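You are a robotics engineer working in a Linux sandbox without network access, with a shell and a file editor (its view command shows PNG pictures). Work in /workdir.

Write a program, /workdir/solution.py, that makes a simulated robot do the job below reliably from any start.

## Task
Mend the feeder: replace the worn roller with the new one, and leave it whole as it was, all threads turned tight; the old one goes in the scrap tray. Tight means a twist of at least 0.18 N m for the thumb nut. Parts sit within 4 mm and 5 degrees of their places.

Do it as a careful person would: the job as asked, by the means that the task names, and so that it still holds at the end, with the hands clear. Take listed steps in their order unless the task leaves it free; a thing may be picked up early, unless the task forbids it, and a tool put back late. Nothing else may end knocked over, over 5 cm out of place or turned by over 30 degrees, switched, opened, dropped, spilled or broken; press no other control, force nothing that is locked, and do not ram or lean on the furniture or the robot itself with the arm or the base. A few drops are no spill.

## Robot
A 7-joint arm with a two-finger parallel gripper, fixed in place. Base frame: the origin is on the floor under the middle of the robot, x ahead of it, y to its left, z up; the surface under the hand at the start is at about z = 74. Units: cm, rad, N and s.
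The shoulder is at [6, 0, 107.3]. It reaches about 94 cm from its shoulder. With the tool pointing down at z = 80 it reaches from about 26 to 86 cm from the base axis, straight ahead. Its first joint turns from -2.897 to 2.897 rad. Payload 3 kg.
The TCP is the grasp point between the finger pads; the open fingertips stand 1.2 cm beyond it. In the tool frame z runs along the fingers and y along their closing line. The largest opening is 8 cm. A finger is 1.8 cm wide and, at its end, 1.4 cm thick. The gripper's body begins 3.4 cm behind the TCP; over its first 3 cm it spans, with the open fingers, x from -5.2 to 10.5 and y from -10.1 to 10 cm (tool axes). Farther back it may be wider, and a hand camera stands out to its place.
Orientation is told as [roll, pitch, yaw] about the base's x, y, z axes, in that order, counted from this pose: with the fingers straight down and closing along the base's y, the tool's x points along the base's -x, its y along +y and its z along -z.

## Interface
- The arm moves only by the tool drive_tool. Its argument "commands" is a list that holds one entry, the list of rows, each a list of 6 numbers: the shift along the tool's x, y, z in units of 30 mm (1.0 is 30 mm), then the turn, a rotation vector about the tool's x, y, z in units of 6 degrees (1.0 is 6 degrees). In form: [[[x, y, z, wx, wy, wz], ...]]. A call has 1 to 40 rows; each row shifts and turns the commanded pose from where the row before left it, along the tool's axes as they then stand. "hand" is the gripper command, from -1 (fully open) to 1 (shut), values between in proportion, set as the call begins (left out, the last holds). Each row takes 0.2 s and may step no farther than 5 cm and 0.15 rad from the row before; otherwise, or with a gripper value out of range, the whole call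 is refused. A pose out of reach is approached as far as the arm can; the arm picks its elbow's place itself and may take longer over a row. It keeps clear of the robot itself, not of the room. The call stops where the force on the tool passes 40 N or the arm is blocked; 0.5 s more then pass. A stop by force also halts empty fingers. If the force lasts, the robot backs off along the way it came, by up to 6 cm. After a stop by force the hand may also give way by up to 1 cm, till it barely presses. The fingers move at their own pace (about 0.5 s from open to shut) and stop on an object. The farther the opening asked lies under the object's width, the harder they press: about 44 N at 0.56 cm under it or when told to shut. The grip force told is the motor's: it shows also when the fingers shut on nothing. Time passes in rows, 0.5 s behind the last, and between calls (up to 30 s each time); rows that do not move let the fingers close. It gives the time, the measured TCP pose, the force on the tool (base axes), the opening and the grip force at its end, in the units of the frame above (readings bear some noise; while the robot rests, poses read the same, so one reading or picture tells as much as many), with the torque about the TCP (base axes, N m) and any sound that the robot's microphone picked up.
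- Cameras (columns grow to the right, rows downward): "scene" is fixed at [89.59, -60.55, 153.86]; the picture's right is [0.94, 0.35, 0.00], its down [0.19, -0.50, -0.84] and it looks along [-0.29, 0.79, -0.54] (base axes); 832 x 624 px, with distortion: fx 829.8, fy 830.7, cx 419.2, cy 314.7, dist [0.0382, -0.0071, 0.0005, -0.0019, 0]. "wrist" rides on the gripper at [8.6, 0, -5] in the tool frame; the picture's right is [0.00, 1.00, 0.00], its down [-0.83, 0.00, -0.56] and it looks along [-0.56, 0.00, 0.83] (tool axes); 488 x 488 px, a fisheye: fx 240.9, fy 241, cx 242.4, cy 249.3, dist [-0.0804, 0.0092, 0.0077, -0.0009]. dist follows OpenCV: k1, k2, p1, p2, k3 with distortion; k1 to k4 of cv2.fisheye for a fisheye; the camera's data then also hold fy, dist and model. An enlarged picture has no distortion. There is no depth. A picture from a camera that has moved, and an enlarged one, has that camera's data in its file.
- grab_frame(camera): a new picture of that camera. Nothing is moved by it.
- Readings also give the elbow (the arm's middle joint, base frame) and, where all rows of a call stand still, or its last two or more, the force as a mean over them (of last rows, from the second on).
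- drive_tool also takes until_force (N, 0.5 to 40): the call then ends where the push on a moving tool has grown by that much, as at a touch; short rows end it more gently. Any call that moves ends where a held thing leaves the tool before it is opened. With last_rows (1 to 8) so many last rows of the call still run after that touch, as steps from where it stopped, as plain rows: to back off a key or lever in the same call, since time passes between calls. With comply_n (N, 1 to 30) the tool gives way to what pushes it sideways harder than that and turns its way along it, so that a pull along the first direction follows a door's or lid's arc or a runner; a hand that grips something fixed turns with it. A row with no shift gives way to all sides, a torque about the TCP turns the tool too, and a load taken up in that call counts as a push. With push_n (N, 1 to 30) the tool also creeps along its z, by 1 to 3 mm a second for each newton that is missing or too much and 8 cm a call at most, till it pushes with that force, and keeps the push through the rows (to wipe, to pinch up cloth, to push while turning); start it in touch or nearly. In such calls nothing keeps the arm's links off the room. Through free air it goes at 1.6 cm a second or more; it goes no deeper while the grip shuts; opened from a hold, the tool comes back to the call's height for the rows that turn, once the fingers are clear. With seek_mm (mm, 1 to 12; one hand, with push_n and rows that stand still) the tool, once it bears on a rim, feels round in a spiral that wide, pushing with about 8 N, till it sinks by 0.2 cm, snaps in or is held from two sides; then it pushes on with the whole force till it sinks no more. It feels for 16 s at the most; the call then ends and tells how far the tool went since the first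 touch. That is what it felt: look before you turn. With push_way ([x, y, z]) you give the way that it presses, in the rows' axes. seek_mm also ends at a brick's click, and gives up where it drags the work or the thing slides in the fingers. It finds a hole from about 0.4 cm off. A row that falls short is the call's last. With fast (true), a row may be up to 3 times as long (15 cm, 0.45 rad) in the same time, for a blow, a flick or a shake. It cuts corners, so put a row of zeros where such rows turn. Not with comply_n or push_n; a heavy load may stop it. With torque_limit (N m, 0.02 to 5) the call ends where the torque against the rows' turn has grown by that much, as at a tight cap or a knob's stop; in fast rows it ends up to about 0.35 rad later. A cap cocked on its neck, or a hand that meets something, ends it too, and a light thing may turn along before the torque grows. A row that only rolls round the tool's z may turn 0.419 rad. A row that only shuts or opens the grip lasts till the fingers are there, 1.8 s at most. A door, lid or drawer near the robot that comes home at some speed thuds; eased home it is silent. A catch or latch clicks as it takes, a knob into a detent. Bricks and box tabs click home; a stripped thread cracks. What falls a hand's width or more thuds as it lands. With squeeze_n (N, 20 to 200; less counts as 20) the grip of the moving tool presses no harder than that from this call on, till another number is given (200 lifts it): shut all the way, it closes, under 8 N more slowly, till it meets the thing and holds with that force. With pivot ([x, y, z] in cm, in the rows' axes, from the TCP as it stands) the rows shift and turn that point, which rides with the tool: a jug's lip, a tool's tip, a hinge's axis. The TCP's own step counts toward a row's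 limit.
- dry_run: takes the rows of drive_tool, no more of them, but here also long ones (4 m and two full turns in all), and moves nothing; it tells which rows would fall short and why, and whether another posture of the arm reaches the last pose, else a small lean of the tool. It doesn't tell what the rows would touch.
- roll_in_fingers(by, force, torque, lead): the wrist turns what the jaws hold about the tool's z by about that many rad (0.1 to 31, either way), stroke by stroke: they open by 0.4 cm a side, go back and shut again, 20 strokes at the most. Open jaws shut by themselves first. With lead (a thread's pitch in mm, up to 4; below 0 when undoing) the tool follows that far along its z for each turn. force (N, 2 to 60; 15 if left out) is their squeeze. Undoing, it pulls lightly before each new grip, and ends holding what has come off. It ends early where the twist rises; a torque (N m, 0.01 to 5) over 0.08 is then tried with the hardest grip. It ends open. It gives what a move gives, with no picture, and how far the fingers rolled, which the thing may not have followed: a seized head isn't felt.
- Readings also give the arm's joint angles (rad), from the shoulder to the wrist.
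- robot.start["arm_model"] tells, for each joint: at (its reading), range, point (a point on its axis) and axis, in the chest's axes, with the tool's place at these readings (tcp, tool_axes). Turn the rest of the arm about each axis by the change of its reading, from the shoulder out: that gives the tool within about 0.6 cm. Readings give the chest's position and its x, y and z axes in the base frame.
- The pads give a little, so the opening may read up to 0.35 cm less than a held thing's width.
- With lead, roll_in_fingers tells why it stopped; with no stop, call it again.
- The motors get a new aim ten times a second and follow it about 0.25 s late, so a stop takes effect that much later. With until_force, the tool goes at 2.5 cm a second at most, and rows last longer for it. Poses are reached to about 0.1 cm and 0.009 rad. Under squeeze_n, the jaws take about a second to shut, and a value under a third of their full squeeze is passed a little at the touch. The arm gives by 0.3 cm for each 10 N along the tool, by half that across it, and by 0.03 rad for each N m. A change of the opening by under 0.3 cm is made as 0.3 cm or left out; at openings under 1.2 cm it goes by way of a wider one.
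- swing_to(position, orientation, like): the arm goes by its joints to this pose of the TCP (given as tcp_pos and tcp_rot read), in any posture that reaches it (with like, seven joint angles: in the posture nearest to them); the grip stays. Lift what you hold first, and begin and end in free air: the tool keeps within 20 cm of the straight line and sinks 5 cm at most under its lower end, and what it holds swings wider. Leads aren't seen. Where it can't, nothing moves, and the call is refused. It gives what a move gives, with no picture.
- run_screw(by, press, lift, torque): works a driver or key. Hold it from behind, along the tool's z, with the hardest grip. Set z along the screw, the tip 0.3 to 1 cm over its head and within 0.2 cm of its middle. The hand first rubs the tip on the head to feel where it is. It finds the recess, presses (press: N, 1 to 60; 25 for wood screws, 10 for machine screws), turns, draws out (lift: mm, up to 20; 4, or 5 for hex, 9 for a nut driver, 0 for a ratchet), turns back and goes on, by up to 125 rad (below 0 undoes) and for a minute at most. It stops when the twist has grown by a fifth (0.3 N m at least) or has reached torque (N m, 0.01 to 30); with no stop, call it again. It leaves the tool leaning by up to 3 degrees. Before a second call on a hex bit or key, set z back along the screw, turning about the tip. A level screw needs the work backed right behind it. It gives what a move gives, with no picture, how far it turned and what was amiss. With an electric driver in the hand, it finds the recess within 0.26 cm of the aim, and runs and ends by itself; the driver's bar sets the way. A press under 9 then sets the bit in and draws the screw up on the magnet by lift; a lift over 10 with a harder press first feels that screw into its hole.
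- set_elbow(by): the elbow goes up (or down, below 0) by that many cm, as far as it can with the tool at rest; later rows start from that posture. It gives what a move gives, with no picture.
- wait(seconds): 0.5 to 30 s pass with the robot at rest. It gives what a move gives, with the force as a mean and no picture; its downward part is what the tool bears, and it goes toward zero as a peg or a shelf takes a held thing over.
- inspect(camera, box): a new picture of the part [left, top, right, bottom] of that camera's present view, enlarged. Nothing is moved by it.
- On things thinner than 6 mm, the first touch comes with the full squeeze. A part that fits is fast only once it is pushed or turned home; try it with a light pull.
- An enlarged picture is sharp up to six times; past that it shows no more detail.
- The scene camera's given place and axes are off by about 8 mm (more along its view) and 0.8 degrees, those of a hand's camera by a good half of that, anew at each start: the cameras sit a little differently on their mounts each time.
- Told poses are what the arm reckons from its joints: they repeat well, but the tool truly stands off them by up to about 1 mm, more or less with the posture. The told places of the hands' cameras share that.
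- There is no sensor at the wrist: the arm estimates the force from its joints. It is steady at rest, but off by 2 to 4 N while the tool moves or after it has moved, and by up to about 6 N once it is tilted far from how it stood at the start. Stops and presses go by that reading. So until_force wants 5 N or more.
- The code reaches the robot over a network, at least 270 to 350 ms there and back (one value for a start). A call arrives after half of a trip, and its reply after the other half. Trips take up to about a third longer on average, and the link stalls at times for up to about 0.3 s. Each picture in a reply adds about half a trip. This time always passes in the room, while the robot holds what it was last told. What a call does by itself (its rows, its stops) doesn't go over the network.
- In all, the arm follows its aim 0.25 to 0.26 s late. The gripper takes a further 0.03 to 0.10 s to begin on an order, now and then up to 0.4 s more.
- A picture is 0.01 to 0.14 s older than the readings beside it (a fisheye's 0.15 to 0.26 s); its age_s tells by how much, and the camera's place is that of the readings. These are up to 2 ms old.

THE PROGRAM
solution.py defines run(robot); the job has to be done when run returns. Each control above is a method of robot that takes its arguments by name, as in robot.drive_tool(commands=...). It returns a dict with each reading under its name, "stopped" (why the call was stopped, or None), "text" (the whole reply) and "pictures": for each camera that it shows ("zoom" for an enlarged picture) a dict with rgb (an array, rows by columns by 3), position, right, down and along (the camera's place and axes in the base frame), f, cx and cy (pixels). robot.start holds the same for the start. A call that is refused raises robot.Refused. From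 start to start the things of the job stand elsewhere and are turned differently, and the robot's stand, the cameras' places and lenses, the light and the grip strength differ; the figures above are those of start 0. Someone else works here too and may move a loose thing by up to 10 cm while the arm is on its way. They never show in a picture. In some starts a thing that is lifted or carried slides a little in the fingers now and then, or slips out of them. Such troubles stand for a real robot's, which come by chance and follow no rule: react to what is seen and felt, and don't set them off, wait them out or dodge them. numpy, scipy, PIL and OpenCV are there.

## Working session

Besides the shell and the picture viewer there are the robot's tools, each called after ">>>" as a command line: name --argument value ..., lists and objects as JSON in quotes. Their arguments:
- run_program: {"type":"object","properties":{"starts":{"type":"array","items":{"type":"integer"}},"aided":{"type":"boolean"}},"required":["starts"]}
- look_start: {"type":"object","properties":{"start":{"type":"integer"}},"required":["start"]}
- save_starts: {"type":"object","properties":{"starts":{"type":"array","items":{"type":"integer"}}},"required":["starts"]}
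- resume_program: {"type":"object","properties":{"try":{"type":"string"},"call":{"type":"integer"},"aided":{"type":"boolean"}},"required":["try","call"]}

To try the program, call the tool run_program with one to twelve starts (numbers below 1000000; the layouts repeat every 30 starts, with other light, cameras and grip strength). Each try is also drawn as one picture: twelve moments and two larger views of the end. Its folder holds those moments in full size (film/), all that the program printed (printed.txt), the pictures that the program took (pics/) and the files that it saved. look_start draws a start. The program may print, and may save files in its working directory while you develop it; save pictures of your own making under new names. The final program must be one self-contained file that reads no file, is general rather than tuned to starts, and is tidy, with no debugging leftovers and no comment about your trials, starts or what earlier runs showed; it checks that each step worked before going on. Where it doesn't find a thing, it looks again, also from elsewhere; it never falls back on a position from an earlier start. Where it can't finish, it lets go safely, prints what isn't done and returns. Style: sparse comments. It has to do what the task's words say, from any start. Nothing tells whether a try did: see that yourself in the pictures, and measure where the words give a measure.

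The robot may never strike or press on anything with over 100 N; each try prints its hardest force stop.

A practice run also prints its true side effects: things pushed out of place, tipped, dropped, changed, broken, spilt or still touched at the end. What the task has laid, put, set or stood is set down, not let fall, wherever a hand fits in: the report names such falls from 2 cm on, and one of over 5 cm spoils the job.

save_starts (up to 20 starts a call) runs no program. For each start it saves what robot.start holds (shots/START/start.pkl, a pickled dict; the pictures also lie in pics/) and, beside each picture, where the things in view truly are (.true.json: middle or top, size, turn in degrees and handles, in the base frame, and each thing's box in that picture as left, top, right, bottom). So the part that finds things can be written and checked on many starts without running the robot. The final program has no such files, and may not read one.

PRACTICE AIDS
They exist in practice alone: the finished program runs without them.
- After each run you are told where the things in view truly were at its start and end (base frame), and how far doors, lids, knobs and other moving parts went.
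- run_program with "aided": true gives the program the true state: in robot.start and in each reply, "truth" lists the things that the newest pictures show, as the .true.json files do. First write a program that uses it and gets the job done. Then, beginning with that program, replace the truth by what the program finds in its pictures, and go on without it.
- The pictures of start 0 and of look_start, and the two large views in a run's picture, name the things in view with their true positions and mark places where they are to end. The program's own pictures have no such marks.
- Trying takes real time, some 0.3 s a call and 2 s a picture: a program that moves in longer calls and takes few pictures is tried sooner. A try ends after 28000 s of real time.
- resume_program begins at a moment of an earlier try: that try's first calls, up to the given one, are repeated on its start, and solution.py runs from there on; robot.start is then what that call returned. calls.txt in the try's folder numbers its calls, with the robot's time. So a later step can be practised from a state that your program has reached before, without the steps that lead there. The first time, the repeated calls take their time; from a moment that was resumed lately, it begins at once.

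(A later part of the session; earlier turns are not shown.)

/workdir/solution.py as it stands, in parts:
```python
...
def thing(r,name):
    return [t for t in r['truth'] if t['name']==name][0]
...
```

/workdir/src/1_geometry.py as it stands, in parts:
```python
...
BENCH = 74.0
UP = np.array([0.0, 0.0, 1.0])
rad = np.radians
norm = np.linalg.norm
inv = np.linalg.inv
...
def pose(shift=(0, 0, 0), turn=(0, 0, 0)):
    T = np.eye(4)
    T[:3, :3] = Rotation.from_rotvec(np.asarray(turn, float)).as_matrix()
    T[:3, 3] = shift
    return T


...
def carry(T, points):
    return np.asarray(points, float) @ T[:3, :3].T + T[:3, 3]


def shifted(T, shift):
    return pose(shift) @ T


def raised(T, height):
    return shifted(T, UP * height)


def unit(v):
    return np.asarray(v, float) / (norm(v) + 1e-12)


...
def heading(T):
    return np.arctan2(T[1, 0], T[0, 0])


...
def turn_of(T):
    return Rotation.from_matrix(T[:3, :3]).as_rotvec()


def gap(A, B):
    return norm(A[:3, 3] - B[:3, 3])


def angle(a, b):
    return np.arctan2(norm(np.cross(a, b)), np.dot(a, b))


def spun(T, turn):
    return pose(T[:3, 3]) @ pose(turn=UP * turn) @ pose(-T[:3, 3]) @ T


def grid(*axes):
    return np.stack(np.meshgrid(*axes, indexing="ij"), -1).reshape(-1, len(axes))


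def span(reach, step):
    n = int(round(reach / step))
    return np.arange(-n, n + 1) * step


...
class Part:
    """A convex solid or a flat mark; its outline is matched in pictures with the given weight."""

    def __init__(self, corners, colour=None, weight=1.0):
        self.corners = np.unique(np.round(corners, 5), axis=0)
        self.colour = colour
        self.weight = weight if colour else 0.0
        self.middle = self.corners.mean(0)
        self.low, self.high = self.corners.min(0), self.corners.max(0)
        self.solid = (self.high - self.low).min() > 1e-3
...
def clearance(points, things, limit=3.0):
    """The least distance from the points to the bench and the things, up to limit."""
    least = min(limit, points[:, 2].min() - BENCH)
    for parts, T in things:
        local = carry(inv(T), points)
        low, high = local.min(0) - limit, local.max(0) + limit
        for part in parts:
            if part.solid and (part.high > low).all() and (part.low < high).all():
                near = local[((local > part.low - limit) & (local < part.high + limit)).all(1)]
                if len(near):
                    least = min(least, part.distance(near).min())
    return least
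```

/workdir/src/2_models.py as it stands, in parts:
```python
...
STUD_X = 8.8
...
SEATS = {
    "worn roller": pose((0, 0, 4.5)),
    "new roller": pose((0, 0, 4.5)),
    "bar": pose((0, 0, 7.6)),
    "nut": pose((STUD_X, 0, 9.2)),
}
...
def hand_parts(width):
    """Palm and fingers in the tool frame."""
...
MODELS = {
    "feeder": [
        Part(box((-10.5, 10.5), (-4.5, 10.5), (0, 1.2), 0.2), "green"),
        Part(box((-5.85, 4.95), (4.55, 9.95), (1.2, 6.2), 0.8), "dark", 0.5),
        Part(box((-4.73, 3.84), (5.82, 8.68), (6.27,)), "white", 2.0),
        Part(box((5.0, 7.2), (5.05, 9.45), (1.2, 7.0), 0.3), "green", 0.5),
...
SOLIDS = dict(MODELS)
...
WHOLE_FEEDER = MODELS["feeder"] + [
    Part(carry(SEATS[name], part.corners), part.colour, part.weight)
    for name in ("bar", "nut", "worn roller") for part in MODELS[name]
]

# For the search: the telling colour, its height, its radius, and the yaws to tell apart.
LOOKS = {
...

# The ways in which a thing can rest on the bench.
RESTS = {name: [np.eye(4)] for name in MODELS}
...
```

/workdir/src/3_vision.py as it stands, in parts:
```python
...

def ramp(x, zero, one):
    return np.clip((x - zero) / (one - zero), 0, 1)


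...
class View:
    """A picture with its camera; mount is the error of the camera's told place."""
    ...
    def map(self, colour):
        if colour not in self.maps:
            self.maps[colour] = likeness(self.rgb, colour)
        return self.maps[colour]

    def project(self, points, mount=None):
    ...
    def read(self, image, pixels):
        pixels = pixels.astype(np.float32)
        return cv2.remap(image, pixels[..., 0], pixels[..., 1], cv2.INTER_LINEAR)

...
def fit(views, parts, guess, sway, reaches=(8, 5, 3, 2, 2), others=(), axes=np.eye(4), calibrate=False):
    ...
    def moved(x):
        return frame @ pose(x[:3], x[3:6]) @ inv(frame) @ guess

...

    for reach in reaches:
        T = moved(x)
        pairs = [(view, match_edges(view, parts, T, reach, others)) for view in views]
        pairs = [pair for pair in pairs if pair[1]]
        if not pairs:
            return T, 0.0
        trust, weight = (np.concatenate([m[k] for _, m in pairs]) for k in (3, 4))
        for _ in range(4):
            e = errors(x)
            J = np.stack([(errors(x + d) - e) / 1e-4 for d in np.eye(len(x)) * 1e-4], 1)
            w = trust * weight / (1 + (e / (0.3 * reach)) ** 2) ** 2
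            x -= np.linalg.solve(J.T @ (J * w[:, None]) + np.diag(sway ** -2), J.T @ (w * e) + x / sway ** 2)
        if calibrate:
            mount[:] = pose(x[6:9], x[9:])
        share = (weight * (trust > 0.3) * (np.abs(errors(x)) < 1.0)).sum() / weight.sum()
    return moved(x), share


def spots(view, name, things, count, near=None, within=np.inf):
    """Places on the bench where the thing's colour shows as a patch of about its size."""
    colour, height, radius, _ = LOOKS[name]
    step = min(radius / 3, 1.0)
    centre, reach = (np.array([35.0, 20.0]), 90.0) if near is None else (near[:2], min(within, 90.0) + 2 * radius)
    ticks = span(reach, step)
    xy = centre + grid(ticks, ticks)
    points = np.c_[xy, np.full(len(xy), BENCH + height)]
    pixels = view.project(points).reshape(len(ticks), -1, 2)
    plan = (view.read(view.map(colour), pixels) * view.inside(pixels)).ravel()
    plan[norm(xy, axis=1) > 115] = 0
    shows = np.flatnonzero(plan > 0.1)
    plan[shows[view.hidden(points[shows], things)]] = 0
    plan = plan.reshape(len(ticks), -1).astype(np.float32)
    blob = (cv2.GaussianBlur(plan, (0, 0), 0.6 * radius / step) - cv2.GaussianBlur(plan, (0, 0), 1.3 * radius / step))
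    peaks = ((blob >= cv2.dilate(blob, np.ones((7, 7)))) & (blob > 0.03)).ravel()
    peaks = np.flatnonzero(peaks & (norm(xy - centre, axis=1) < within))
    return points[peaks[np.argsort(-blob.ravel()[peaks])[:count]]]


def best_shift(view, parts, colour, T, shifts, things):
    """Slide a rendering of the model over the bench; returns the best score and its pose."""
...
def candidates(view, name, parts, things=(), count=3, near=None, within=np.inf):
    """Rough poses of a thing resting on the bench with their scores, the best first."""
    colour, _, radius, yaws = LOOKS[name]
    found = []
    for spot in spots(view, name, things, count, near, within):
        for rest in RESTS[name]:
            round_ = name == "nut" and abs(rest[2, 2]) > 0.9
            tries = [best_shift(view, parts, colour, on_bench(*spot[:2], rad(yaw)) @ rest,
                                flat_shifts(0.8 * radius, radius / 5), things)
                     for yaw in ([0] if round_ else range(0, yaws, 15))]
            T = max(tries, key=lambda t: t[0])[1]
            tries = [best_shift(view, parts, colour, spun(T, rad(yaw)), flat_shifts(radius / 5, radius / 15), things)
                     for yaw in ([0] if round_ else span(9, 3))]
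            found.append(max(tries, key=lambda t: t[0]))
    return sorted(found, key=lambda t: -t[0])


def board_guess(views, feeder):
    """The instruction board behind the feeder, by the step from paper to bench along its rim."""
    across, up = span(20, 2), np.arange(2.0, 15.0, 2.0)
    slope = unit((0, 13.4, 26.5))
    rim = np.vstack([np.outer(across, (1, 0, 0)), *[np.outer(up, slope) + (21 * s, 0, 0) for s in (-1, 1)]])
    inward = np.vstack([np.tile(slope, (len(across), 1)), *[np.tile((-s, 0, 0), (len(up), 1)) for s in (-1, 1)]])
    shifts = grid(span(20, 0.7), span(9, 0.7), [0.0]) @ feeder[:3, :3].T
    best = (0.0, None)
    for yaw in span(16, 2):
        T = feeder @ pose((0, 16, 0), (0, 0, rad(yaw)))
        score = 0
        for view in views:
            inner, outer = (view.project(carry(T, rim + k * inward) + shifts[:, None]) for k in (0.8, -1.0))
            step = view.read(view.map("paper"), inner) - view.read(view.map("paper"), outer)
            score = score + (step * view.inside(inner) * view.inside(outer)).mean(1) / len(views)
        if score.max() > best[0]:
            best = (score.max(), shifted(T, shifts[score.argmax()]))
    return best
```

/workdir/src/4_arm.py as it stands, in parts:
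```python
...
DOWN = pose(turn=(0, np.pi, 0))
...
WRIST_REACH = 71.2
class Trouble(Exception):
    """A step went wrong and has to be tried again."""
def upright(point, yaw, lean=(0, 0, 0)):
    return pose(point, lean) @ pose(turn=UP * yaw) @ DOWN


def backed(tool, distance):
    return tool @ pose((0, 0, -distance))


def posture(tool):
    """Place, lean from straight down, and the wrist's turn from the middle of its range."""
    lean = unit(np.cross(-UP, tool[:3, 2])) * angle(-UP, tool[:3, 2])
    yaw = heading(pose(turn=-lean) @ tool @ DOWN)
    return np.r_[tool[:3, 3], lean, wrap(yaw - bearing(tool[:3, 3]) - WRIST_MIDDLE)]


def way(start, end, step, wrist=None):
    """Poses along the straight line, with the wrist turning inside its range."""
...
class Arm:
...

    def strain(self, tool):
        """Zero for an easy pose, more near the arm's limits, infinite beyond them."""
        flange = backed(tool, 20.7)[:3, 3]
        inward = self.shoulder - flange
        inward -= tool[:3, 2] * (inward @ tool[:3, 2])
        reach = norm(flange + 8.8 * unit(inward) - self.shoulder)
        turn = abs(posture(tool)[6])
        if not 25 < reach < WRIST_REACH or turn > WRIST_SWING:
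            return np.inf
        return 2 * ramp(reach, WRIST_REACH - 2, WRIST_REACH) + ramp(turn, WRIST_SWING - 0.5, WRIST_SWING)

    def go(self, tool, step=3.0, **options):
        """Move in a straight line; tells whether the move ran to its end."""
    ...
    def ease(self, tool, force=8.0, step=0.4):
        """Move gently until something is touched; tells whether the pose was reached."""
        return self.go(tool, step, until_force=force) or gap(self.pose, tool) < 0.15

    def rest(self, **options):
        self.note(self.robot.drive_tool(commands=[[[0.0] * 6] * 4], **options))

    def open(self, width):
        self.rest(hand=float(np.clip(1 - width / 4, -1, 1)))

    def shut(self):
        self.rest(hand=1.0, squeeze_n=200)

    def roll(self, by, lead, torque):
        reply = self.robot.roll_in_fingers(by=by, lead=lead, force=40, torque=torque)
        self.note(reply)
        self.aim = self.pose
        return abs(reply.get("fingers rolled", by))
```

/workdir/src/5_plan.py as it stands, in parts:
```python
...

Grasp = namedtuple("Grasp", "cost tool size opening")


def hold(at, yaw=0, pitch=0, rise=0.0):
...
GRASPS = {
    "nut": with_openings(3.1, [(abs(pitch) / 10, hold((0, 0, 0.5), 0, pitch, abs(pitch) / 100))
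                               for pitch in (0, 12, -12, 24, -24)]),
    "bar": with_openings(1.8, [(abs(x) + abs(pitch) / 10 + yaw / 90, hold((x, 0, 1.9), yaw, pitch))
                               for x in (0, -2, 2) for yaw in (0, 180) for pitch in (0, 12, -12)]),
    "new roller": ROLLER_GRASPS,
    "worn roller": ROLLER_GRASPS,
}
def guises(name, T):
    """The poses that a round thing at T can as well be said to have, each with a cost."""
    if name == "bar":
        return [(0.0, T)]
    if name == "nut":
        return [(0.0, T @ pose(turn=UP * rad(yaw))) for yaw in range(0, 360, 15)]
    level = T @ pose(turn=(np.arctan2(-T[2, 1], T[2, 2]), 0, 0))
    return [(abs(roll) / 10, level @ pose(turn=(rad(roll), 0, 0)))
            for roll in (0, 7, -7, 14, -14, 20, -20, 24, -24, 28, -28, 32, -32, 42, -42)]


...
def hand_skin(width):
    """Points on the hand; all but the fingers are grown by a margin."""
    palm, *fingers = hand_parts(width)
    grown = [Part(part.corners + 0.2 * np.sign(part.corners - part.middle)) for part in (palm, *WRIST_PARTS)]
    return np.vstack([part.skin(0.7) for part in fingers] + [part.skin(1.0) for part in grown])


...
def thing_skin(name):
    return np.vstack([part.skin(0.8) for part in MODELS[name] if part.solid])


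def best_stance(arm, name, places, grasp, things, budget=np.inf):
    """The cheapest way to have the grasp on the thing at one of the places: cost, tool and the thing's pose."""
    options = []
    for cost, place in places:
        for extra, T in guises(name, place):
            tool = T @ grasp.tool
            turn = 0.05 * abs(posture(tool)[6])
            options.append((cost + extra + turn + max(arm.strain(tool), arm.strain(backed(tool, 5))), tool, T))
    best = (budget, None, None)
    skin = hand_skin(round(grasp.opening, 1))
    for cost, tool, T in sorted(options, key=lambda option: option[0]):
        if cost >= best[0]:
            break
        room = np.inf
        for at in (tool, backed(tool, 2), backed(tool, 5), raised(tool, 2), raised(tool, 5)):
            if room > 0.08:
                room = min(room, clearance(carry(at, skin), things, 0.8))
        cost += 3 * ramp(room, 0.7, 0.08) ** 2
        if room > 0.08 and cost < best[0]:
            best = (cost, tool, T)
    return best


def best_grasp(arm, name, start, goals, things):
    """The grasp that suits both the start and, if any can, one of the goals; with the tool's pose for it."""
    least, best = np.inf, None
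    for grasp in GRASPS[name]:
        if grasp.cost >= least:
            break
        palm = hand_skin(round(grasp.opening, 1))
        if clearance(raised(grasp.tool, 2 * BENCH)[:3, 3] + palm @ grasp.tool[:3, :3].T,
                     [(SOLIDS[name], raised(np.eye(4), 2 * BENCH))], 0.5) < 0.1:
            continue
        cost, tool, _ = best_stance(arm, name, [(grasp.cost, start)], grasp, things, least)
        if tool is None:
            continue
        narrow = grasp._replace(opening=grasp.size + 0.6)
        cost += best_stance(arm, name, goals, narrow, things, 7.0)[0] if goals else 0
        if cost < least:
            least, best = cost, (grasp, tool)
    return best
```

```bash
cd /workdir && python3 - <<'E'
g=open('src/1_geometry.py').read()
g=g.replace('''    """The least distance from the points to the bench and the things, up to limit."""
    least = min(limit, points[:, 2].min() - BENCH)
''','''    """The least distance from the points to the things, up to limit."""
    least = limit
''')
g=g.rstrip()+'''


def room_for(points, things, limit):
    return min(clearance(points, things, limit), points[:, 2].min() - BENCH)


'''
open('src/1_geometry.py','w').write(g)
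p=open('src/5_plan.py').read()
p=p.replace('''        palm = hand_skin(round(grasp.opening, 1))
        if clearance(raised(grasp.tool, 2 * BENCH)[:3, 3] + palm @ grasp.tool[:3, :3].T,
                     [(SOLIDS[name], raised(np.eye(4), 2 * BENCH))], 0.5) < 0.1:
            continue
''','''        if clearance(hand_skin(round(grasp.opening, 1)), [(SOLIDS[name], inv(grasp.tool))], 0.2) < 0.1:
            continue
''')
p=p.replace("room = min(room, clearance(carry(at, skin), things, 0.8))","room = min(room, room_for(carry(at, skin), things, 0.8))")
p=p.replace("return [(abs(roll) / 10, level","return [(abs(roll - 7) / 10, level")
p=p.replace('''        narrow = grasp._replace(opening=grasp.size + 0.6)
        cost += best_stance(arm, name, goals, narrow, things, 7.0)[0] if goals else 0
''','''        cost += best_release(arm, name, goals, grasp, things)[0] if goals else 0
''')
p=p.replace('''def best_grasp(''','''def best_release(arm, name, goals, grasp, things):
    return best_stance(arm, name, goals, grasp._replace(opening=grasp.size + RELEASE), things, 9.0)


def best_grasp(''')
p=p.replace('''Grasp = namedtuple("Grasp", "cost tool size opening")
''','''Grasp = namedtuple("Grasp", "cost tool size opening")
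RELEASE = 0.7
''')
open('src/5_plan.py','w').write(p)
a=open('src/4_arm.py').read()
a=a.replace('''    def strain(self, tool):
        """Zero for an easy pose, more near the arm's limits, infinite beyond them."""
        flange = backed(tool, 20.7)[:3, 3]
        inward = self.shoulder - flange
        inward -= tool[:3, 2] * (inward @ tool[:3, 2])
        reach = norm(flange + 8.8 * unit(inward) - self.shoulder)
        turn = abs(posture(tool)[6])
''','''    def stretch(self, tool):
        """How far the wrist is from the shoulder."""
        flange = backed(tool, 20.7)[:3, 3]
        inward = self.shoulder - flange
        inward -= tool[:3, 2] * (inward @ tool[:3, 2])
        return norm(flange + 8.8 * unit(inward) - self.shoulder)

    def strain(self, tool):
        """Zero for an easy pose, more near the arm's limits, infinite beyond them."""
        reach, turn = self.stretch(tool), abs(posture(tool)[6])
''')
a=a.replace('''        return self.go(tool, step, until_force=force) or gap(self.pose, tool) < 0.15
''','''        for _ in range(4):
            before = self.pose
            if self.go(tool, step, until_force=force):
                return True
            if gap(before, self.pose) < 0.25:
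                break
        return False
''')
open('src/4_arm.py','w').write(a)
v=open('src/3_vision.py').read()
v=v.replace('''def board_guess''','''def resemblance(view, name, T, things):
    return best_shift(view, MODELS[name], LOOKS[name][0], T, np.zeros((1, 3)), things)[0]


def locate(view, name, things, near=None, within=np.inf):
    """The pose of a loose thing on the bench, or None."""
    best, found = 0.0, None
    for _, guess in candidates(view, name, MODELS[name], things, 4, near, within)[:3]:
        T, share = fit([view], MODELS[name], guess, LYING, others=things)
        if share < 0.65:
            propped, more = fit([view], MODELS[name], T, PROPPED, (12, 8, 5, 3, 2, 2), things)
            if more > share + 0.12:
                T, share = propped, more
        score = resemblance(view, name, T, things)
        if score > LOOKS[name][4] and share > 0.25 and score + share > best:
            best, found = score + share, T
    return found


def board_guess''')
v=v.replace("colour, height, radius, _ = LOOKS[name]","colour, height, radius = LOOKS[name][:3]").replace("colour, _, radius, yaws = LOOKS[name]","colour, _, radius, yaws = LOOKS[name][:4]")
v=v.replace('''def ramp(x, zero, one):''','''LYING = (1, 1, 1e-3, 1e-4, 1e-4, 0.2)
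PROPPED = (1, 1, 0.5, 0.1, 0.1, 0.2)
IN_HAND = (1, 0.1, 1, 0.003, 0.3, 0.005)


def ramp(x, zero, one):''')
open('src/3_vision.py','w').write(v)
m=open('src/2_models.py').read()
a=m.index('# For the search'); b=m.index('# The ways in which')
m=m[:a]+'''# For the search: the telling colour, its height, its radius, the yaws to tell apart, and the least score.
LOOKS = {
    "feeder": ("green", 2.0, 9.0, 360, 0.6),
    "bar": ("dark", 2.5, 2.5, 180, 0.55),
    "nut": ("brass", 1.4, 1.6, 360, 0.55),
    "new roller": ("orange", 2.0, 3.0, 360, 0.55),
    "worn roller": ("dark", 2.0, 3.0, 360, 0.55),
    "tray": ("red", 2.0, 8.0, 180, 0.6),
    "cradle": ("wood", 0.8, 5.0, 180, 0.82),
}

'''+m[b:]
open('src/2_models.py','w').write(m)
E
cat > src/6_job.py <<'E'
# ---------------------------------------------------------------- the job

PITCH = 0.125
THREAD = 0.8
TIGHT = 0.28

# Where the hand looks from, in the feeder's frame: x, y, height and yaw in degrees.
OVERVIEW = (-4, -5, 37, 90)
CLOSE_VIEWS = [(0, 1, 20, 90), (-8, 0, 19, 35), (0, 0, 17, 180), (STUD_X, 0, 14, 225), (STUD_X, 0, 14, 45),
               (STUD_X, 0, 13, 135)]
LOOKOUTS = [OVERVIEW, (-22, -2, 32, 90), (22, -2, 32, 90), (0, -22, 30, 90), (0, -8, 30, 180), (0, -8, 30, 10)]

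# For each seat: how far the part sinks once it is lined up, and the shifts and turns to try if it lands on an edge.
RING = [(0.18 * k * np.cos(a), 0.18 * k * np.sin(a), 0) for k in (1, 2) for a in rad(np.arange(0, 360, 60 / k))]
SEATING = {
    "new roller": (4.4, [(0, 0, 0), (0.25, 0, 0), (-0.25, 0, 0), (0, 0.3, 0), (0, -0.3, 0)]),
    "bar": (2.6, [(0, 0, 0), (0, 0, 0.02), (0, 0, -0.02), *RING[:6]]),
    "nut": (0.5, [(0, 0, 0), *RING]),
}


class Job:
    def __init__(self, robot):
        self.robot = robot
        self.arm = Arm(robot)
        self.mount = np.eye(4)
        self.places = {}
        self.fitted = {"nut", "bar", "worn roller"}
        self.overview = None
        self.held = None
        self.grasp = None

    # ---- seeing

    def things(self, *without):
        return [(SOLIDS[name], T) for name, T in self.places.items() if name not in without]

    def seat(self, name):
        return self.places["feeder"] @ SEATS[name]

    def look(self):
        picture = self.robot.grab_frame(camera="wrist")["pictures"]["wrist"]
        return View(picture, self.mount, [(hand_parts(round(self.arm.width, 1)), self.arm.pose)])

    def lookout(self, x, y, height, yaw, feeder=None):
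        feeder = self.places["feeder"] if feeder is None else feeder
        tool = upright(carry(feeder, (x, y, height)), heading(feeder) + rad(yaw))
        while self.arm.stretch(tool) > WRIST_REACH - 1:
            tool = shifted(tool, -unit(tool[:3, 3] * (1, 1, 0)))
        return tool

    def sight_feeder(self):
        """A rough pose of the feeder from the scene camera or, failing that, from the hand's."""
        for turn in (None, None, 0, 45, 90, -45):
            if turn is None:
                view = View(self.robot.grab_frame(camera="scene")["pictures"]["scene"])
            else:
                self.arm.move(upright(carry(pose(turn=UP * rad(turn)), (50, 0, BENCH + 40)), rad(turn)))
                view = self.look()
            for score, T in candidates(view, "feeder", WHOLE_FEEDER, count=5)[:2]:
                if score > LOOKS["feeder"][4]:
                    yield T

    def survey(self):
        """Find the feeder, calibrate the hand's camera on it, and find what lies around."""
        for rough in self.sight_feeder():
            self.arm.move(self.lookout(*OVERVIEW, rough))
            self.overview = self.look()
            found = candidates(self.overview, "feeder", WHOLE_FEEDER, count=3)
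            if found and found[0][0] > LOOKS["feeder"][4]:
                break
        else:
            raise Trouble("the feeder was not found")
        views = [self.overview]
        self.mount[:] = np.eye(4)
        self.calibrate(views, found[0][1], (8, 5, 3))
        self.find_board(views)
        for spot in CLOSE_VIEWS:
            self.travel(self.lookout(*spot))
            views.append(self.look())
            self.calibrate(views, self.places["feeder"], (12, 8, 5, 3))
        if self.calibrate(views, self.places["feeder"], (5, 3, 2, 2)) < 0.5:
            raise Trouble("the feeder could not be measured")
        self.find_board(views[:3])
        for name in ("tray", "new roller", "cradle"):
            if not self.spot(name, self.overview) and name != "cradle":
                self.find(name)

    def calibrate(self, views, guess, reaches):
        self.places["feeder"], share = fit(views, WHOLE_FEEDER, guess, LYING, reaches, calibrate=True)
        for name in self.fitted:
            self.places[name] = self.seat(name)
        return share

    def find_board(self, views):
        score, guess = board_guess(views[:1], self.places["feeder"])
        if score > 0.25:
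            self.places["board"] = fit(views, MODELS["board"], guess, LYING, others=self.things("board"))[0]

    def spot(self, name, view, within=np.inf):
        known = self.places.get(name)
        T = locate(view, name, self.things(name), None if known is None else known[:3, 3], within)
        if T is None:
            return False
        if name == "bar" and known is not None and T[:3, 0] @ known[:3, 0] < 0:
            T = T @ pose(turn=UP * np.pi)
        self.places[name] = T
        return True

    def find(self, name):
        """Look for a loose thing from here and, if need be, from all round."""
        if self.spot(name, self.look(), 20):
            return
        for spot in LOOKOUTS:
            self.travel(self.lookout(*spot))
            if self.spot(name, self.look()):
                return
        raise Trouble(f"the {name} was not found")

    def watch(self, view):
        """Notice things that somebody has moved."""
        for name in ("tray", "cradle", "new roller"):
            if name in self.places and name != self.held and name not in self.fitted:
                if resemblance(view, name, self.places[name], self.things(name)) < LOOKS[name][4]:
                    self.spot(name, view, 15)

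    def is_seated(self, name, view):
        seat = self.seat(name)
        T, share = fit([view], MODELS[name], seat, (0.5, 0.5, 0.5, 0.003, 0.05, 0.05), others=self.things(name), axes=seat)
        return share > 0.4 and gap(T, seat) < 0.35 and norm(turn_of(inv(seat) @ T)) < rad(4)

    # ---- moving

    def passable(self, route):
        skin = hand_skin(round(self.arm.width, 1))
        if self.held:
            skin = np.vstack([skin, carry(inv(self.grasp.tool), thing_skin(self.held))])
        things = self.things(self.held)
        stops = [self.arm.pose, *route]
        for a, b in zip(stops, stops[1:]):
            sideways = norm((a - b)[:2, 3]) > 1 or norm(turn_of(inv(a) @ b)) > 0.1
            needed = 1.5 if sideways else min(room_for(carry(T, skin), things, 1.5) for T in (a, b)) - 0.3
            for tool in way(a, b, 2.0, self.arm.wrist if a is stops[0] else None):
                if self.arm.stretch(tool) > WRIST_REACH + 0.3 or room_for(carry(tool, skin), things, 1.5) < needed:
                    return False
        return True

    def travel(self, tool, tolerance=0.5):
        ends = (self.arm.pose, tool)
        routes = [[tool]] + [[*[raised(T, max(BENCH + height - T[2, 3], 0)) for T in ends], tool]
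                             for height in (10, 13.5, 17, 22, 30)]
        route = next((route for route in routes if self.passable(route)), None)
        if route is None:
            raise Trouble("there is no free way for the hand")
        for stop in route[:-1]:
            if gap(stop, self.arm.pose) > 0.3 and gap(stop, tool) > 0.3:
                self.move(stop)
        self.move(tool, tolerance)

    def move(self, tool, tolerance=0.5):
        try:
            self.arm.move(tool, 2.5 if self.held else 4.0, tolerance)
        finally:
            self.check_grip()

    def ease(self, tool, force=8.0, step=0.4):
        reached = self.arm.ease(tool, force, step)
        self.check_grip()
        return reached

    # ---- holding

    def check_grip(self):
        if self.held:
            name = self.held
            if abs(self.arm.width - self.grasp.size) > 0.45:
                self.held = None
                raise Trouble(f"the {name} slipped out of the fingers")
            self.places[name] = self.arm.pose @ inv(self.grasp.tool)

    def feel(self, view):
        """Measure how the held thing sits in the fingers now."""
        name, tool = self.held, self.arm.pose

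        def settle(x, z, pitch):
            guess = tool @ pose((x, 0, z), (0, pitch, 0)) @ inv(self.grasp.tool)
            return fit([view], MODELS[name], guess, IN_HAND, (12, 8, 5, 3, 2, 2), self.things(name), tool)

        T, share = settle(0, 0, 0)
        if share < 0.55:
            T, share = max((settle(*slid) for slid in grid((0, -0.7, 0.7), (0, 0.7), rad([0, -12, 12]))),
                           key=lambda result: result[1])
        if share > 0.35:
            self.grasp = self.grasp._replace(tool=inv(T) @ tool)
            self.places[name] = T

    def pick(self, name, goals=()):
        """Take a thing with a grasp that also suits the goals."""
        for looks in range(5):
            plan = best_grasp(self.arm, name, self.places[name], goals, self.things(name))
            if plan is None:
                raise Trouble(f"the hand cannot get at the {name}")
            grasp, tool = plan
            hover = backed(tool, 5)
            if looks and gap(hover, self.arm.pose) < 1.5 and angle(hover[:3, 0], self.arm.pose[:3, 0]) < 0.3:
                break
            self.travel(hover)
            self.arm.open(grasp.opening)
            if name in self.fitted:
                break
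            self.find(name)
        self.arm.open(grasp.opening)
        self.travel(hover, 0.12)
        self.ease(tool)
        if gap(self.arm.pose, tool) < 0.35:
            self.arm.shut()
        if abs(self.arm.width - grasp.size) > 0.3:
            self.let_go(grasp.opening)
            raise Trouble(f"the {name} was missed")
        self.lift(name, grasp)

    def lift(self, name, grasp):
        self.held, self.grasp = name, grasp
        self.fitted.discard(name)
        if not self.ease(raised(self.arm.pose, 5), 18, 0.5):
            raise Trouble(f"the {name} is caught")
        self.feel(self.look())

    def let_go(self, opening):
        self.arm.open(opening)
        self.held = None
        self.ease(backed(self.arm.pose, 5), 12, 0.5)

    def bring(self, goals, height):
        """Carry the held thing to above the best of the goals; returns that goal, or None if the grasp suits none."""
        for looks in range(4):
            _, tool, goal = best_release(self.arm, self.held, goals(), self.grasp, self.things(self.held))
            if tool is None:
                return None
            if looks and gap(raised(tool, height), self.arm.pose) < 1.5:
                break
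            self.travel(raised(tool, height))
            view = self.look()
            self.feel(view)
            self.watch(view)
        return goal

    def set_down(self, goal):
        name = self.held
        self.travel(raised(goal @ self.grasp.tool, 2.0), 0.2)
        self.ease(raised(goal @ self.grasp.tool, -1.0), 7, 0.3)
        if self.places[name][2, 3] > goal[2, 3] + 0.6:
            self.ease(raised(self.arm.pose, 4), 15)
            raise Trouble(f"something is in the way of the {name}")
        self.let_go(self.grasp.size + RELEASE)
        self.places[name] = goal

    def free_places(self):
        """Bare stretches of the bench in front of the feeder for the held thing."""
        name, view, places = self.held, self.overview, []
        home = self.seat(name)[:2, 3]
        for x, y in grid(span(24, 3), np.arange(-23.0, -8.0, 2.0)):
            T = self.places["feeder"] @ pose((x, y, 0)) @ RESTS[name][0]
            points = carry(T, thing_skin(name)[::5])
            room = clearance(points, self.things(name), 6.0)
            ground = view.project(points * (1, 1, 0) + UP * BENCH)
            bare = view.read(view.map("bench"), ground[None]).mean()
            if room > 2.0:
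                places.append((norm(T[:2, 3] - home) / 15 + 3 * ramp(room, 6, 2) + 4 * ramp(bare, 0.9, 0.5), T))
        return sorted(places, key=lambda place: place[0])[:12]

    def park(self):
        goal = self.bring(self.free_places, 5)
        if goal is None:
            raise Trouble(f"there is no room for the {self.held}")
        self.set_down(goal)

    def fetch(self, name, goals, height):
        """Get a thing to above one of its goals, with a fresh grasp by way of the bench where needed."""
        for _ in range(3):
            if self.held != name:
                self.pick(name, goals())
            goal = self.bring(goals, height)
            if goal is not None:
                return goal
            self.park()
        raise Trouble(f"no grasp on the {name} suits its place")

    # ---- the steps

    def nut_grasp(self, height):
        """The tool on the stud's axis, as it is turned now, to hold the nut that far above its seat."""
        return upright(raised(self.seat("nut"), height + 0.5)[:3, 3], heading(self.arm.pose @ DOWN))

    def unscrew(self):
        self.arm.open(4.8)
        self.travel(self.lookout(*CLOSE_VIEWS[-1]), 0.12)
        self.ease(self.nut_grasp(0))
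        turned = 0.0
        while turned < 12 * 2 * np.pi:
            turned += self.arm.roll(-4 * np.pi, -10 * PITCH, 1.0)
            if self.arm.width < 3.5:
                grasp = GRASPS["nut"][0]
                return self.lift("nut", grasp)
            self.move(self.nut_grasp(min(PITCH * turned / (2 * np.pi), THREAD)), 0.15)
        self.let_go(4.8)
        raise Trouble("the nut does not come off")

    def take_off(self, name):
        if name == "nut" and name in self.fitted:
            self.unscrew()
        elif name in self.fitted:
            self.pick(name)
        elif self.held != name:
            return self.find(name)
        self.park()

    def tray_places(self):
        return [(norm((x, y)) / 2, self.places["tray"] @ pose((x, y, 2.4), UP * yaw) @ pose((-0.5, 0, 0)))
                for x in (0, -1, 1) for y in (0, -1, 1) for yaw in (0, np.pi)]

    def scrap(self):
        name = "worn roller"
        if name not in self.fitted and self.held != name:
            self.find(name)
        self.set_down(self.fetch(name, self.tray_places, 6))

    def insert(self, name, height=0.0):
        """Lower a part onto its seat, or that far above it, and let it go."""
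        depth, misses = SEATING[name]
        seat = raised(self.seat(name), height)
        goal = self.fetch(name, lambda: [(0.0, seat)], depth + 1.5)
        for x, y, turn in misses:
            aim = shifted(spun(goal, turn), self.places["feeder"][:3, :3] @ (x, y, 0))
            self.move(raised(aim @ self.grasp.tool, depth + 0.4), 0.07)
            self.ease(raised(aim @ self.grasp.tool, -0.3), 10, 0.25)
            self.feel(self.look())
            if self.places[name][2, 3] < seat[2, 3] + 0.25:
                self.let_go(self.grasp.size + RELEASE)
                self.places[name] = seat
                self.fitted.add(name)
                return
            self.ease(raised(self.arm.pose, seat[2, 3] + depth + 0.5 - self.places[name][2, 3]), 18)
        self.park()
        raise Trouble(f"the {name} does not go into its place")

    def refit(self, name):
        if name not in self.fitted:
            self.insert(name)
        if not self.is_seated(name, self.look()):
            raise Trouble(f"the {name} does not sit right")

    def is_tight(self):
        """Turn the nut on in small steps with the hardest grip and read the twist."""
        slack = self.arm.twist
        self.arm.shut()
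        for _ in range(40):
            self.arm.go(self.arm.aim @ pose(turn=UP * 0.03))
            self.arm.rest()
            if self.arm.twist - slack > TIGHT:
                break
        tight = self.arm.twist - slack > TIGHT
        self.arm.open(4.8)
        return tight

    def screw_on(self):
        if "nut" not in self.fitted:
            self.insert("nut", THREAD - 0.1)
        self.arm.open(4.8)
        self.travel(self.lookout(*CLOSE_VIEWS[-1]), 0.12)
        height = THREAD - 0.1
        self.ease(self.nut_grasp(height))
        for _ in range(6):
            height = max(height - PITCH * self.arm.roll(4 * np.pi, 10 * PITCH, 0.3) / (2 * np.pi), 0)
            done = self.arm.stopped or height == 0
            self.move(self.nut_grasp(height), 0.15)
            if done:
                self.move(upright(self.nut_grasp(0)[:3, 3], heading(self.places["feeder"]) + rad(135)), 0.1)
                if self.is_tight():
                    break
        else:
            self.let_go(4.8)
            raise Trouble("the nut does not get tight")
        self.let_go(4.8)
        self.places["nut"] = self.seat("nut")
        if not self.is_seated("nut", self.look()):
            raise Trouble("the nut is not down on the bar")

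    def withdraw(self):
        """Set down what is still held and take the hand away."""
        if self.held:
            self.park()
        if "feeder" in self.places:
            self.travel(self.lookout(*OVERVIEW))


def run(robot):
    job = Job(robot)
    steps = [
        ("find the parts", job.survey),
        ("take the thumb nut off", lambda: job.take_off("nut")),
        ("take the pressure bar off", lambda: job.take_off("bar")),
        ("lay the worn roller in the scrap tray", job.scrap),
        ("fit the new roller", lambda: job.refit("new roller")),
        ("put the pressure bar back", lambda: job.refit("bar")),
        ("screw the thumb nut on tight", job.screw_on),
    ]
    setbacks = 0
    while steps and setbacks < 6:
        try:
            steps[0][1]()
            steps, setbacks = steps[1:], 0
        except (Trouble, robot.Refused) as trouble:
            print(f"Trying to {steps[0][0]}: {trouble}.")
            setbacks += 1
    try:
        job.withdraw()
    except (Trouble, robot.Refused) as trouble:
        print(f"Withdrawing: {trouble}.")
    print("Not done: " + "; ".join(text for text, _ in steps) + "." if steps else "The feeder is mended.")
E
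cat > dev/debug.py <<'E'


# ==== DEBUG (dev only)
import pickle as _pk, time as _tm, traceback as _tb, builtins as _bi
_LOG=open('log.txt','w'); _J={}; _N=[0]; _TR={}
np.set_printoptions(suppress=True,linewidth=220,precision=2)
def _log(*a):
    _LOG.write(' '.join(str(x) for x in a)+'\n'); _LOG.flush()
def _rel(T):
    F=_J['j'].places.get('feeder',np.eye(4)); E=inv(F)@T
    return f"{E[:3,3]} x{E[:3,0]} z{E[:3,2]}"
def _rt(T):
    F=_J['j'].places.get('feeder',np.eye(4)); p=posture(T)
    return f"{(inv(F)@T)[:3,3]} lean {np.degrees(norm(p[3:6])):.0f} w {p[6]:.2f}"
class _Rob:
    def __init__(s,r): s.r=r; s.start=r.start; s.Refused=r.Refused; s.n=0
    def __getattr__(s,name):
        f=getattr(s.r,name)
        def g(**k):
            s.n+=1; r=f(**k)
            for t in r.get('truth',[]): _TR[t['name']]=t
            if name=='grab_frame':
                j=_J['j']; _N[0]=s.n
                _pk.dump(dict(pictures=r['pictures'],mount=j.mount.copy(),pose=j.arm.pose,width=j.arm.width,places=dict(j.places),held=j.held,grasp=None if j.grasp is None else tuple(j.grasp),truth=r.get('truth',[])),open(f'v{s.n:03d}.pkl','wb'))
                _log(f'  #{s.n} pic',k['camera'])
            else:
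                T=pose(r["tcp_pos"], Rotation.from_euler("xyz", r["tcp_rot"]).as_rotvec()) @ DOWN
                o={a:b for a,b in k.items() if a!='commands'}
                extra=[l for l in r['text'].splitlines() if l.startswith(('sound','stops so','fingers rolled','heard'))]
                _log(f"  #{s.n} t{r['time_s']} {name[:5]} {len(k['commands'][0]) if 'commands' in k else ''} {o} -> {_rt(T)} F{r['contact_force']} Mz {r['moment'][2]} w{r['gripper_width']} g{r['grasp_force']} {(r['stopped'] or '')[:90]} {extra}")
            return r
        return g
def _wrap(cls,name,show=None):
    f=getattr(cls,name)
    def g(self,*a,**k):
        _log(f'{name}',*[x for x in a if isinstance(x,str)]) if show is None else None
        r=f(self,*a,**k)
        if show: _log(f'{name}',show(self,r,*a))
        return r
    setattr(cls,name,g)
for _n in 'survey pick park bring set_down insert unscrew take_off scrap refit screw_on withdraw find lift let_go'.split(): _wrap(Job,_n)
_fit=fit; _LAST={}
def fit(*a,**k):
    r=_fit(*a,**k); _LAST['fit']=r; return r
_res=resemblance
def resemblance(view,name,T,things):
    r=_res(view,name,T,things); _log(f'    resemblance {name} {r:.2f} lastshare {_LAST["fit"][1]:.2f} at {_rel(T)}'); return r
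_wrap(Job,'calibrate',lambda s,r,*a:f"share {r:.2f} F {s.places['feeder'][:3,3]} {np.degrees(heading(s.places['feeder'])):.2f} mount {s.mount[:3,3]} {np.degrees(turn_of(s.mount))}")
_wrap(Job,'spot',lambda s,r,n,*a:f"{n} {r} {_rel(s.places[n]) if r else ''}")
_wrap(Job,'feel',lambda s,r,*a:f"{s.held} share {_LAST['fit'][1]:.2f} tool-in-thing {s.grasp.tool[:3,3]} z{s.grasp.tool[:3,2]} at {_rel(s.places[s.held])}")
_wrap(Job,'is_seated',lambda s,r,n,*a:f"{n} {r} share {_LAST['fit'][1]:.2f} {_rel(_LAST['fit'][0])} truth {_TR.get({'nut':'thumb nut','bar':'pressure bar'}.get(n,n))}")
_wrap(Job,'is_tight',lambda s,r,*a:f"{r}")
_bg=best_grasp
def best_grasp(arm,name,*a):
    t=_tm.time(); r=_bg(arm,name,*a)
    _log('plan',name,None if r is None else f"cost {r[0].cost:.1f} at {r[0].tool[:3,3]} x {r[0].tool[:3,0]} open {r[0].opening:.1f} tool {_rt(r[1])}",f'{_tm.time()-t:.1f}s'); return r
_init=Job.__init__
def _i(s,r): _J['j']=s; _init(s,r)
Job.__init__=_i
def print(*a): _bi.print(*a); _log('PRINT',*a)
_run=run
def run(robot):
    try: _run(_Rob(robot))
    except Exception: _log(_tb.format_exc()); raise
E
cat > build.sh <<'E'
#!/bin/sh
cd /workdir
if [ "$1" = final ]; then cat src/*.py > solution.py; else cat src/*.py dev/debug.py > solution.py; fi
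python3 -m pyflakes solution.py 2>/dev/null || python3 -m py_compile solution.py
E
chmod +x build.sh; ./build.sh
```

```text
(no output)
```

>>> run_program --starts '[15,0]'

```text
start 15: the program ran to its end; ended at 432 s after 71 calls; force stops 0; side effects: none; picture: runs/018_start15/film.png
truly, at the start (base frame, cm): new roller middle [58.9, 8.6, 76.0], turned 33.0 degrees; pressure bar middle [71.5, -5.0, 82.5], turned -90.0 degrees; thumb nut middle [71.5, -13.8, 83.2], turned -90.0 degrees; worn roller middle [71.5, -5.5, 78.5], turned -90.0 degrees; scrap tray top [77.3, -31.1, 74.4], turned -71.0 degrees
truly, at the end (base frame, cm): new roller middle [58.9, 8.6, 76.0], turned 33.0 degrees; pressure bar middle [48.5, -14.0, 75.6], turned -90.0 degrees; thumb nut middle [58.4, -14.1, 74.9], turned -106.0 degrees; worn roller middle [71.5, -5.4, 78.5], turned -90.0 degrees; scrap tray top [77.3, -31.1, 74.4], turned -71.0 degrees; leaflet middle [94.2, 5.5, 87.3], turned -84.0 degrees; roller cradle middle [72.7, 20.7, 75.8], turned -114.0 degrees
Trying to lay the worn roller in the scrap tray: the worn roller slipped out of the fingers.
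Trying to lay the worn roller in the scrap tray: the hand cannot get at the worn roller.
Trying to lay the worn roller in the scrap tray: the hand cannot get at the worn roller.
Trying to lay the worn roller in the scrap tray: the hand cannot get at the worn roller.
Trying to lay the worn roller in the scrap tray: the hand cannot get at the worn roller.
Trying to lay the worn roller in the scrap tray: the hand cannot get at the worn roller.
Not done: lay the worn roller in the scrap tray; fit the new roller; put the pressure bar back; screw the thumb nut on tight.

start 0: the program ran to its end; ended at 463 s after 97 calls; force stops 0; side effects: none; picture: runs/018_start0/film.png
truly, at the start (base frame, cm): new roller middle [37.9, 50.6, 76.0], turned 139.0 degrees; pressure bar middle [61.2, 47.0, 82.5], turned -45.0 degrees; thumb nut middle [67.4, 40.8, 83.2], turned -45.0 degrees; worn roller middle [61.5, 46.7, 78.5], turned -45.0 degrees; scrap tray top [75.3, 23.8, 74.4], turned -66.0 degrees; roller cradle middle [42.7, 64.7, 75.8], turned -79.0 degrees
truly, at the end (base frame, cm): new roller middle [61.6, 46.6, 78.5], turned -45.0 degrees; pressure bar middle [44.9, 30.8, 75.6], turned -45.0 degrees; thumb nut middle [56.2, 33.5, 74.9], turned 32.0 degrees; worn roller middle [75.1, 23.6, 76.4], turned -66.0 degrees; scrap tray top [75.3, 23.8, 74.4], turned -66.0 degrees; leaflet middle [79.2, 65.5, 87.3], turned -44.0 degrees; roller cradle middle [42.7, 64.7, 75.8], turned -79.0 degrees
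Trying to put the pressure bar back: the hand cannot get at the bar.
Trying to put the pressure bar back: the hand cannot get at the bar.
Trying to put the pressure bar back: the hand cannot get at the bar.
Trying to put the pressure bar back: the hand cannot get at the bar.
Trying to put the pressure bar back: the hand cannot get at the bar.
Trying to put the pressure bar back: the hand cannot get at the bar.
Not done: put the pressure bar back; screw the thumb nut on tight.
```

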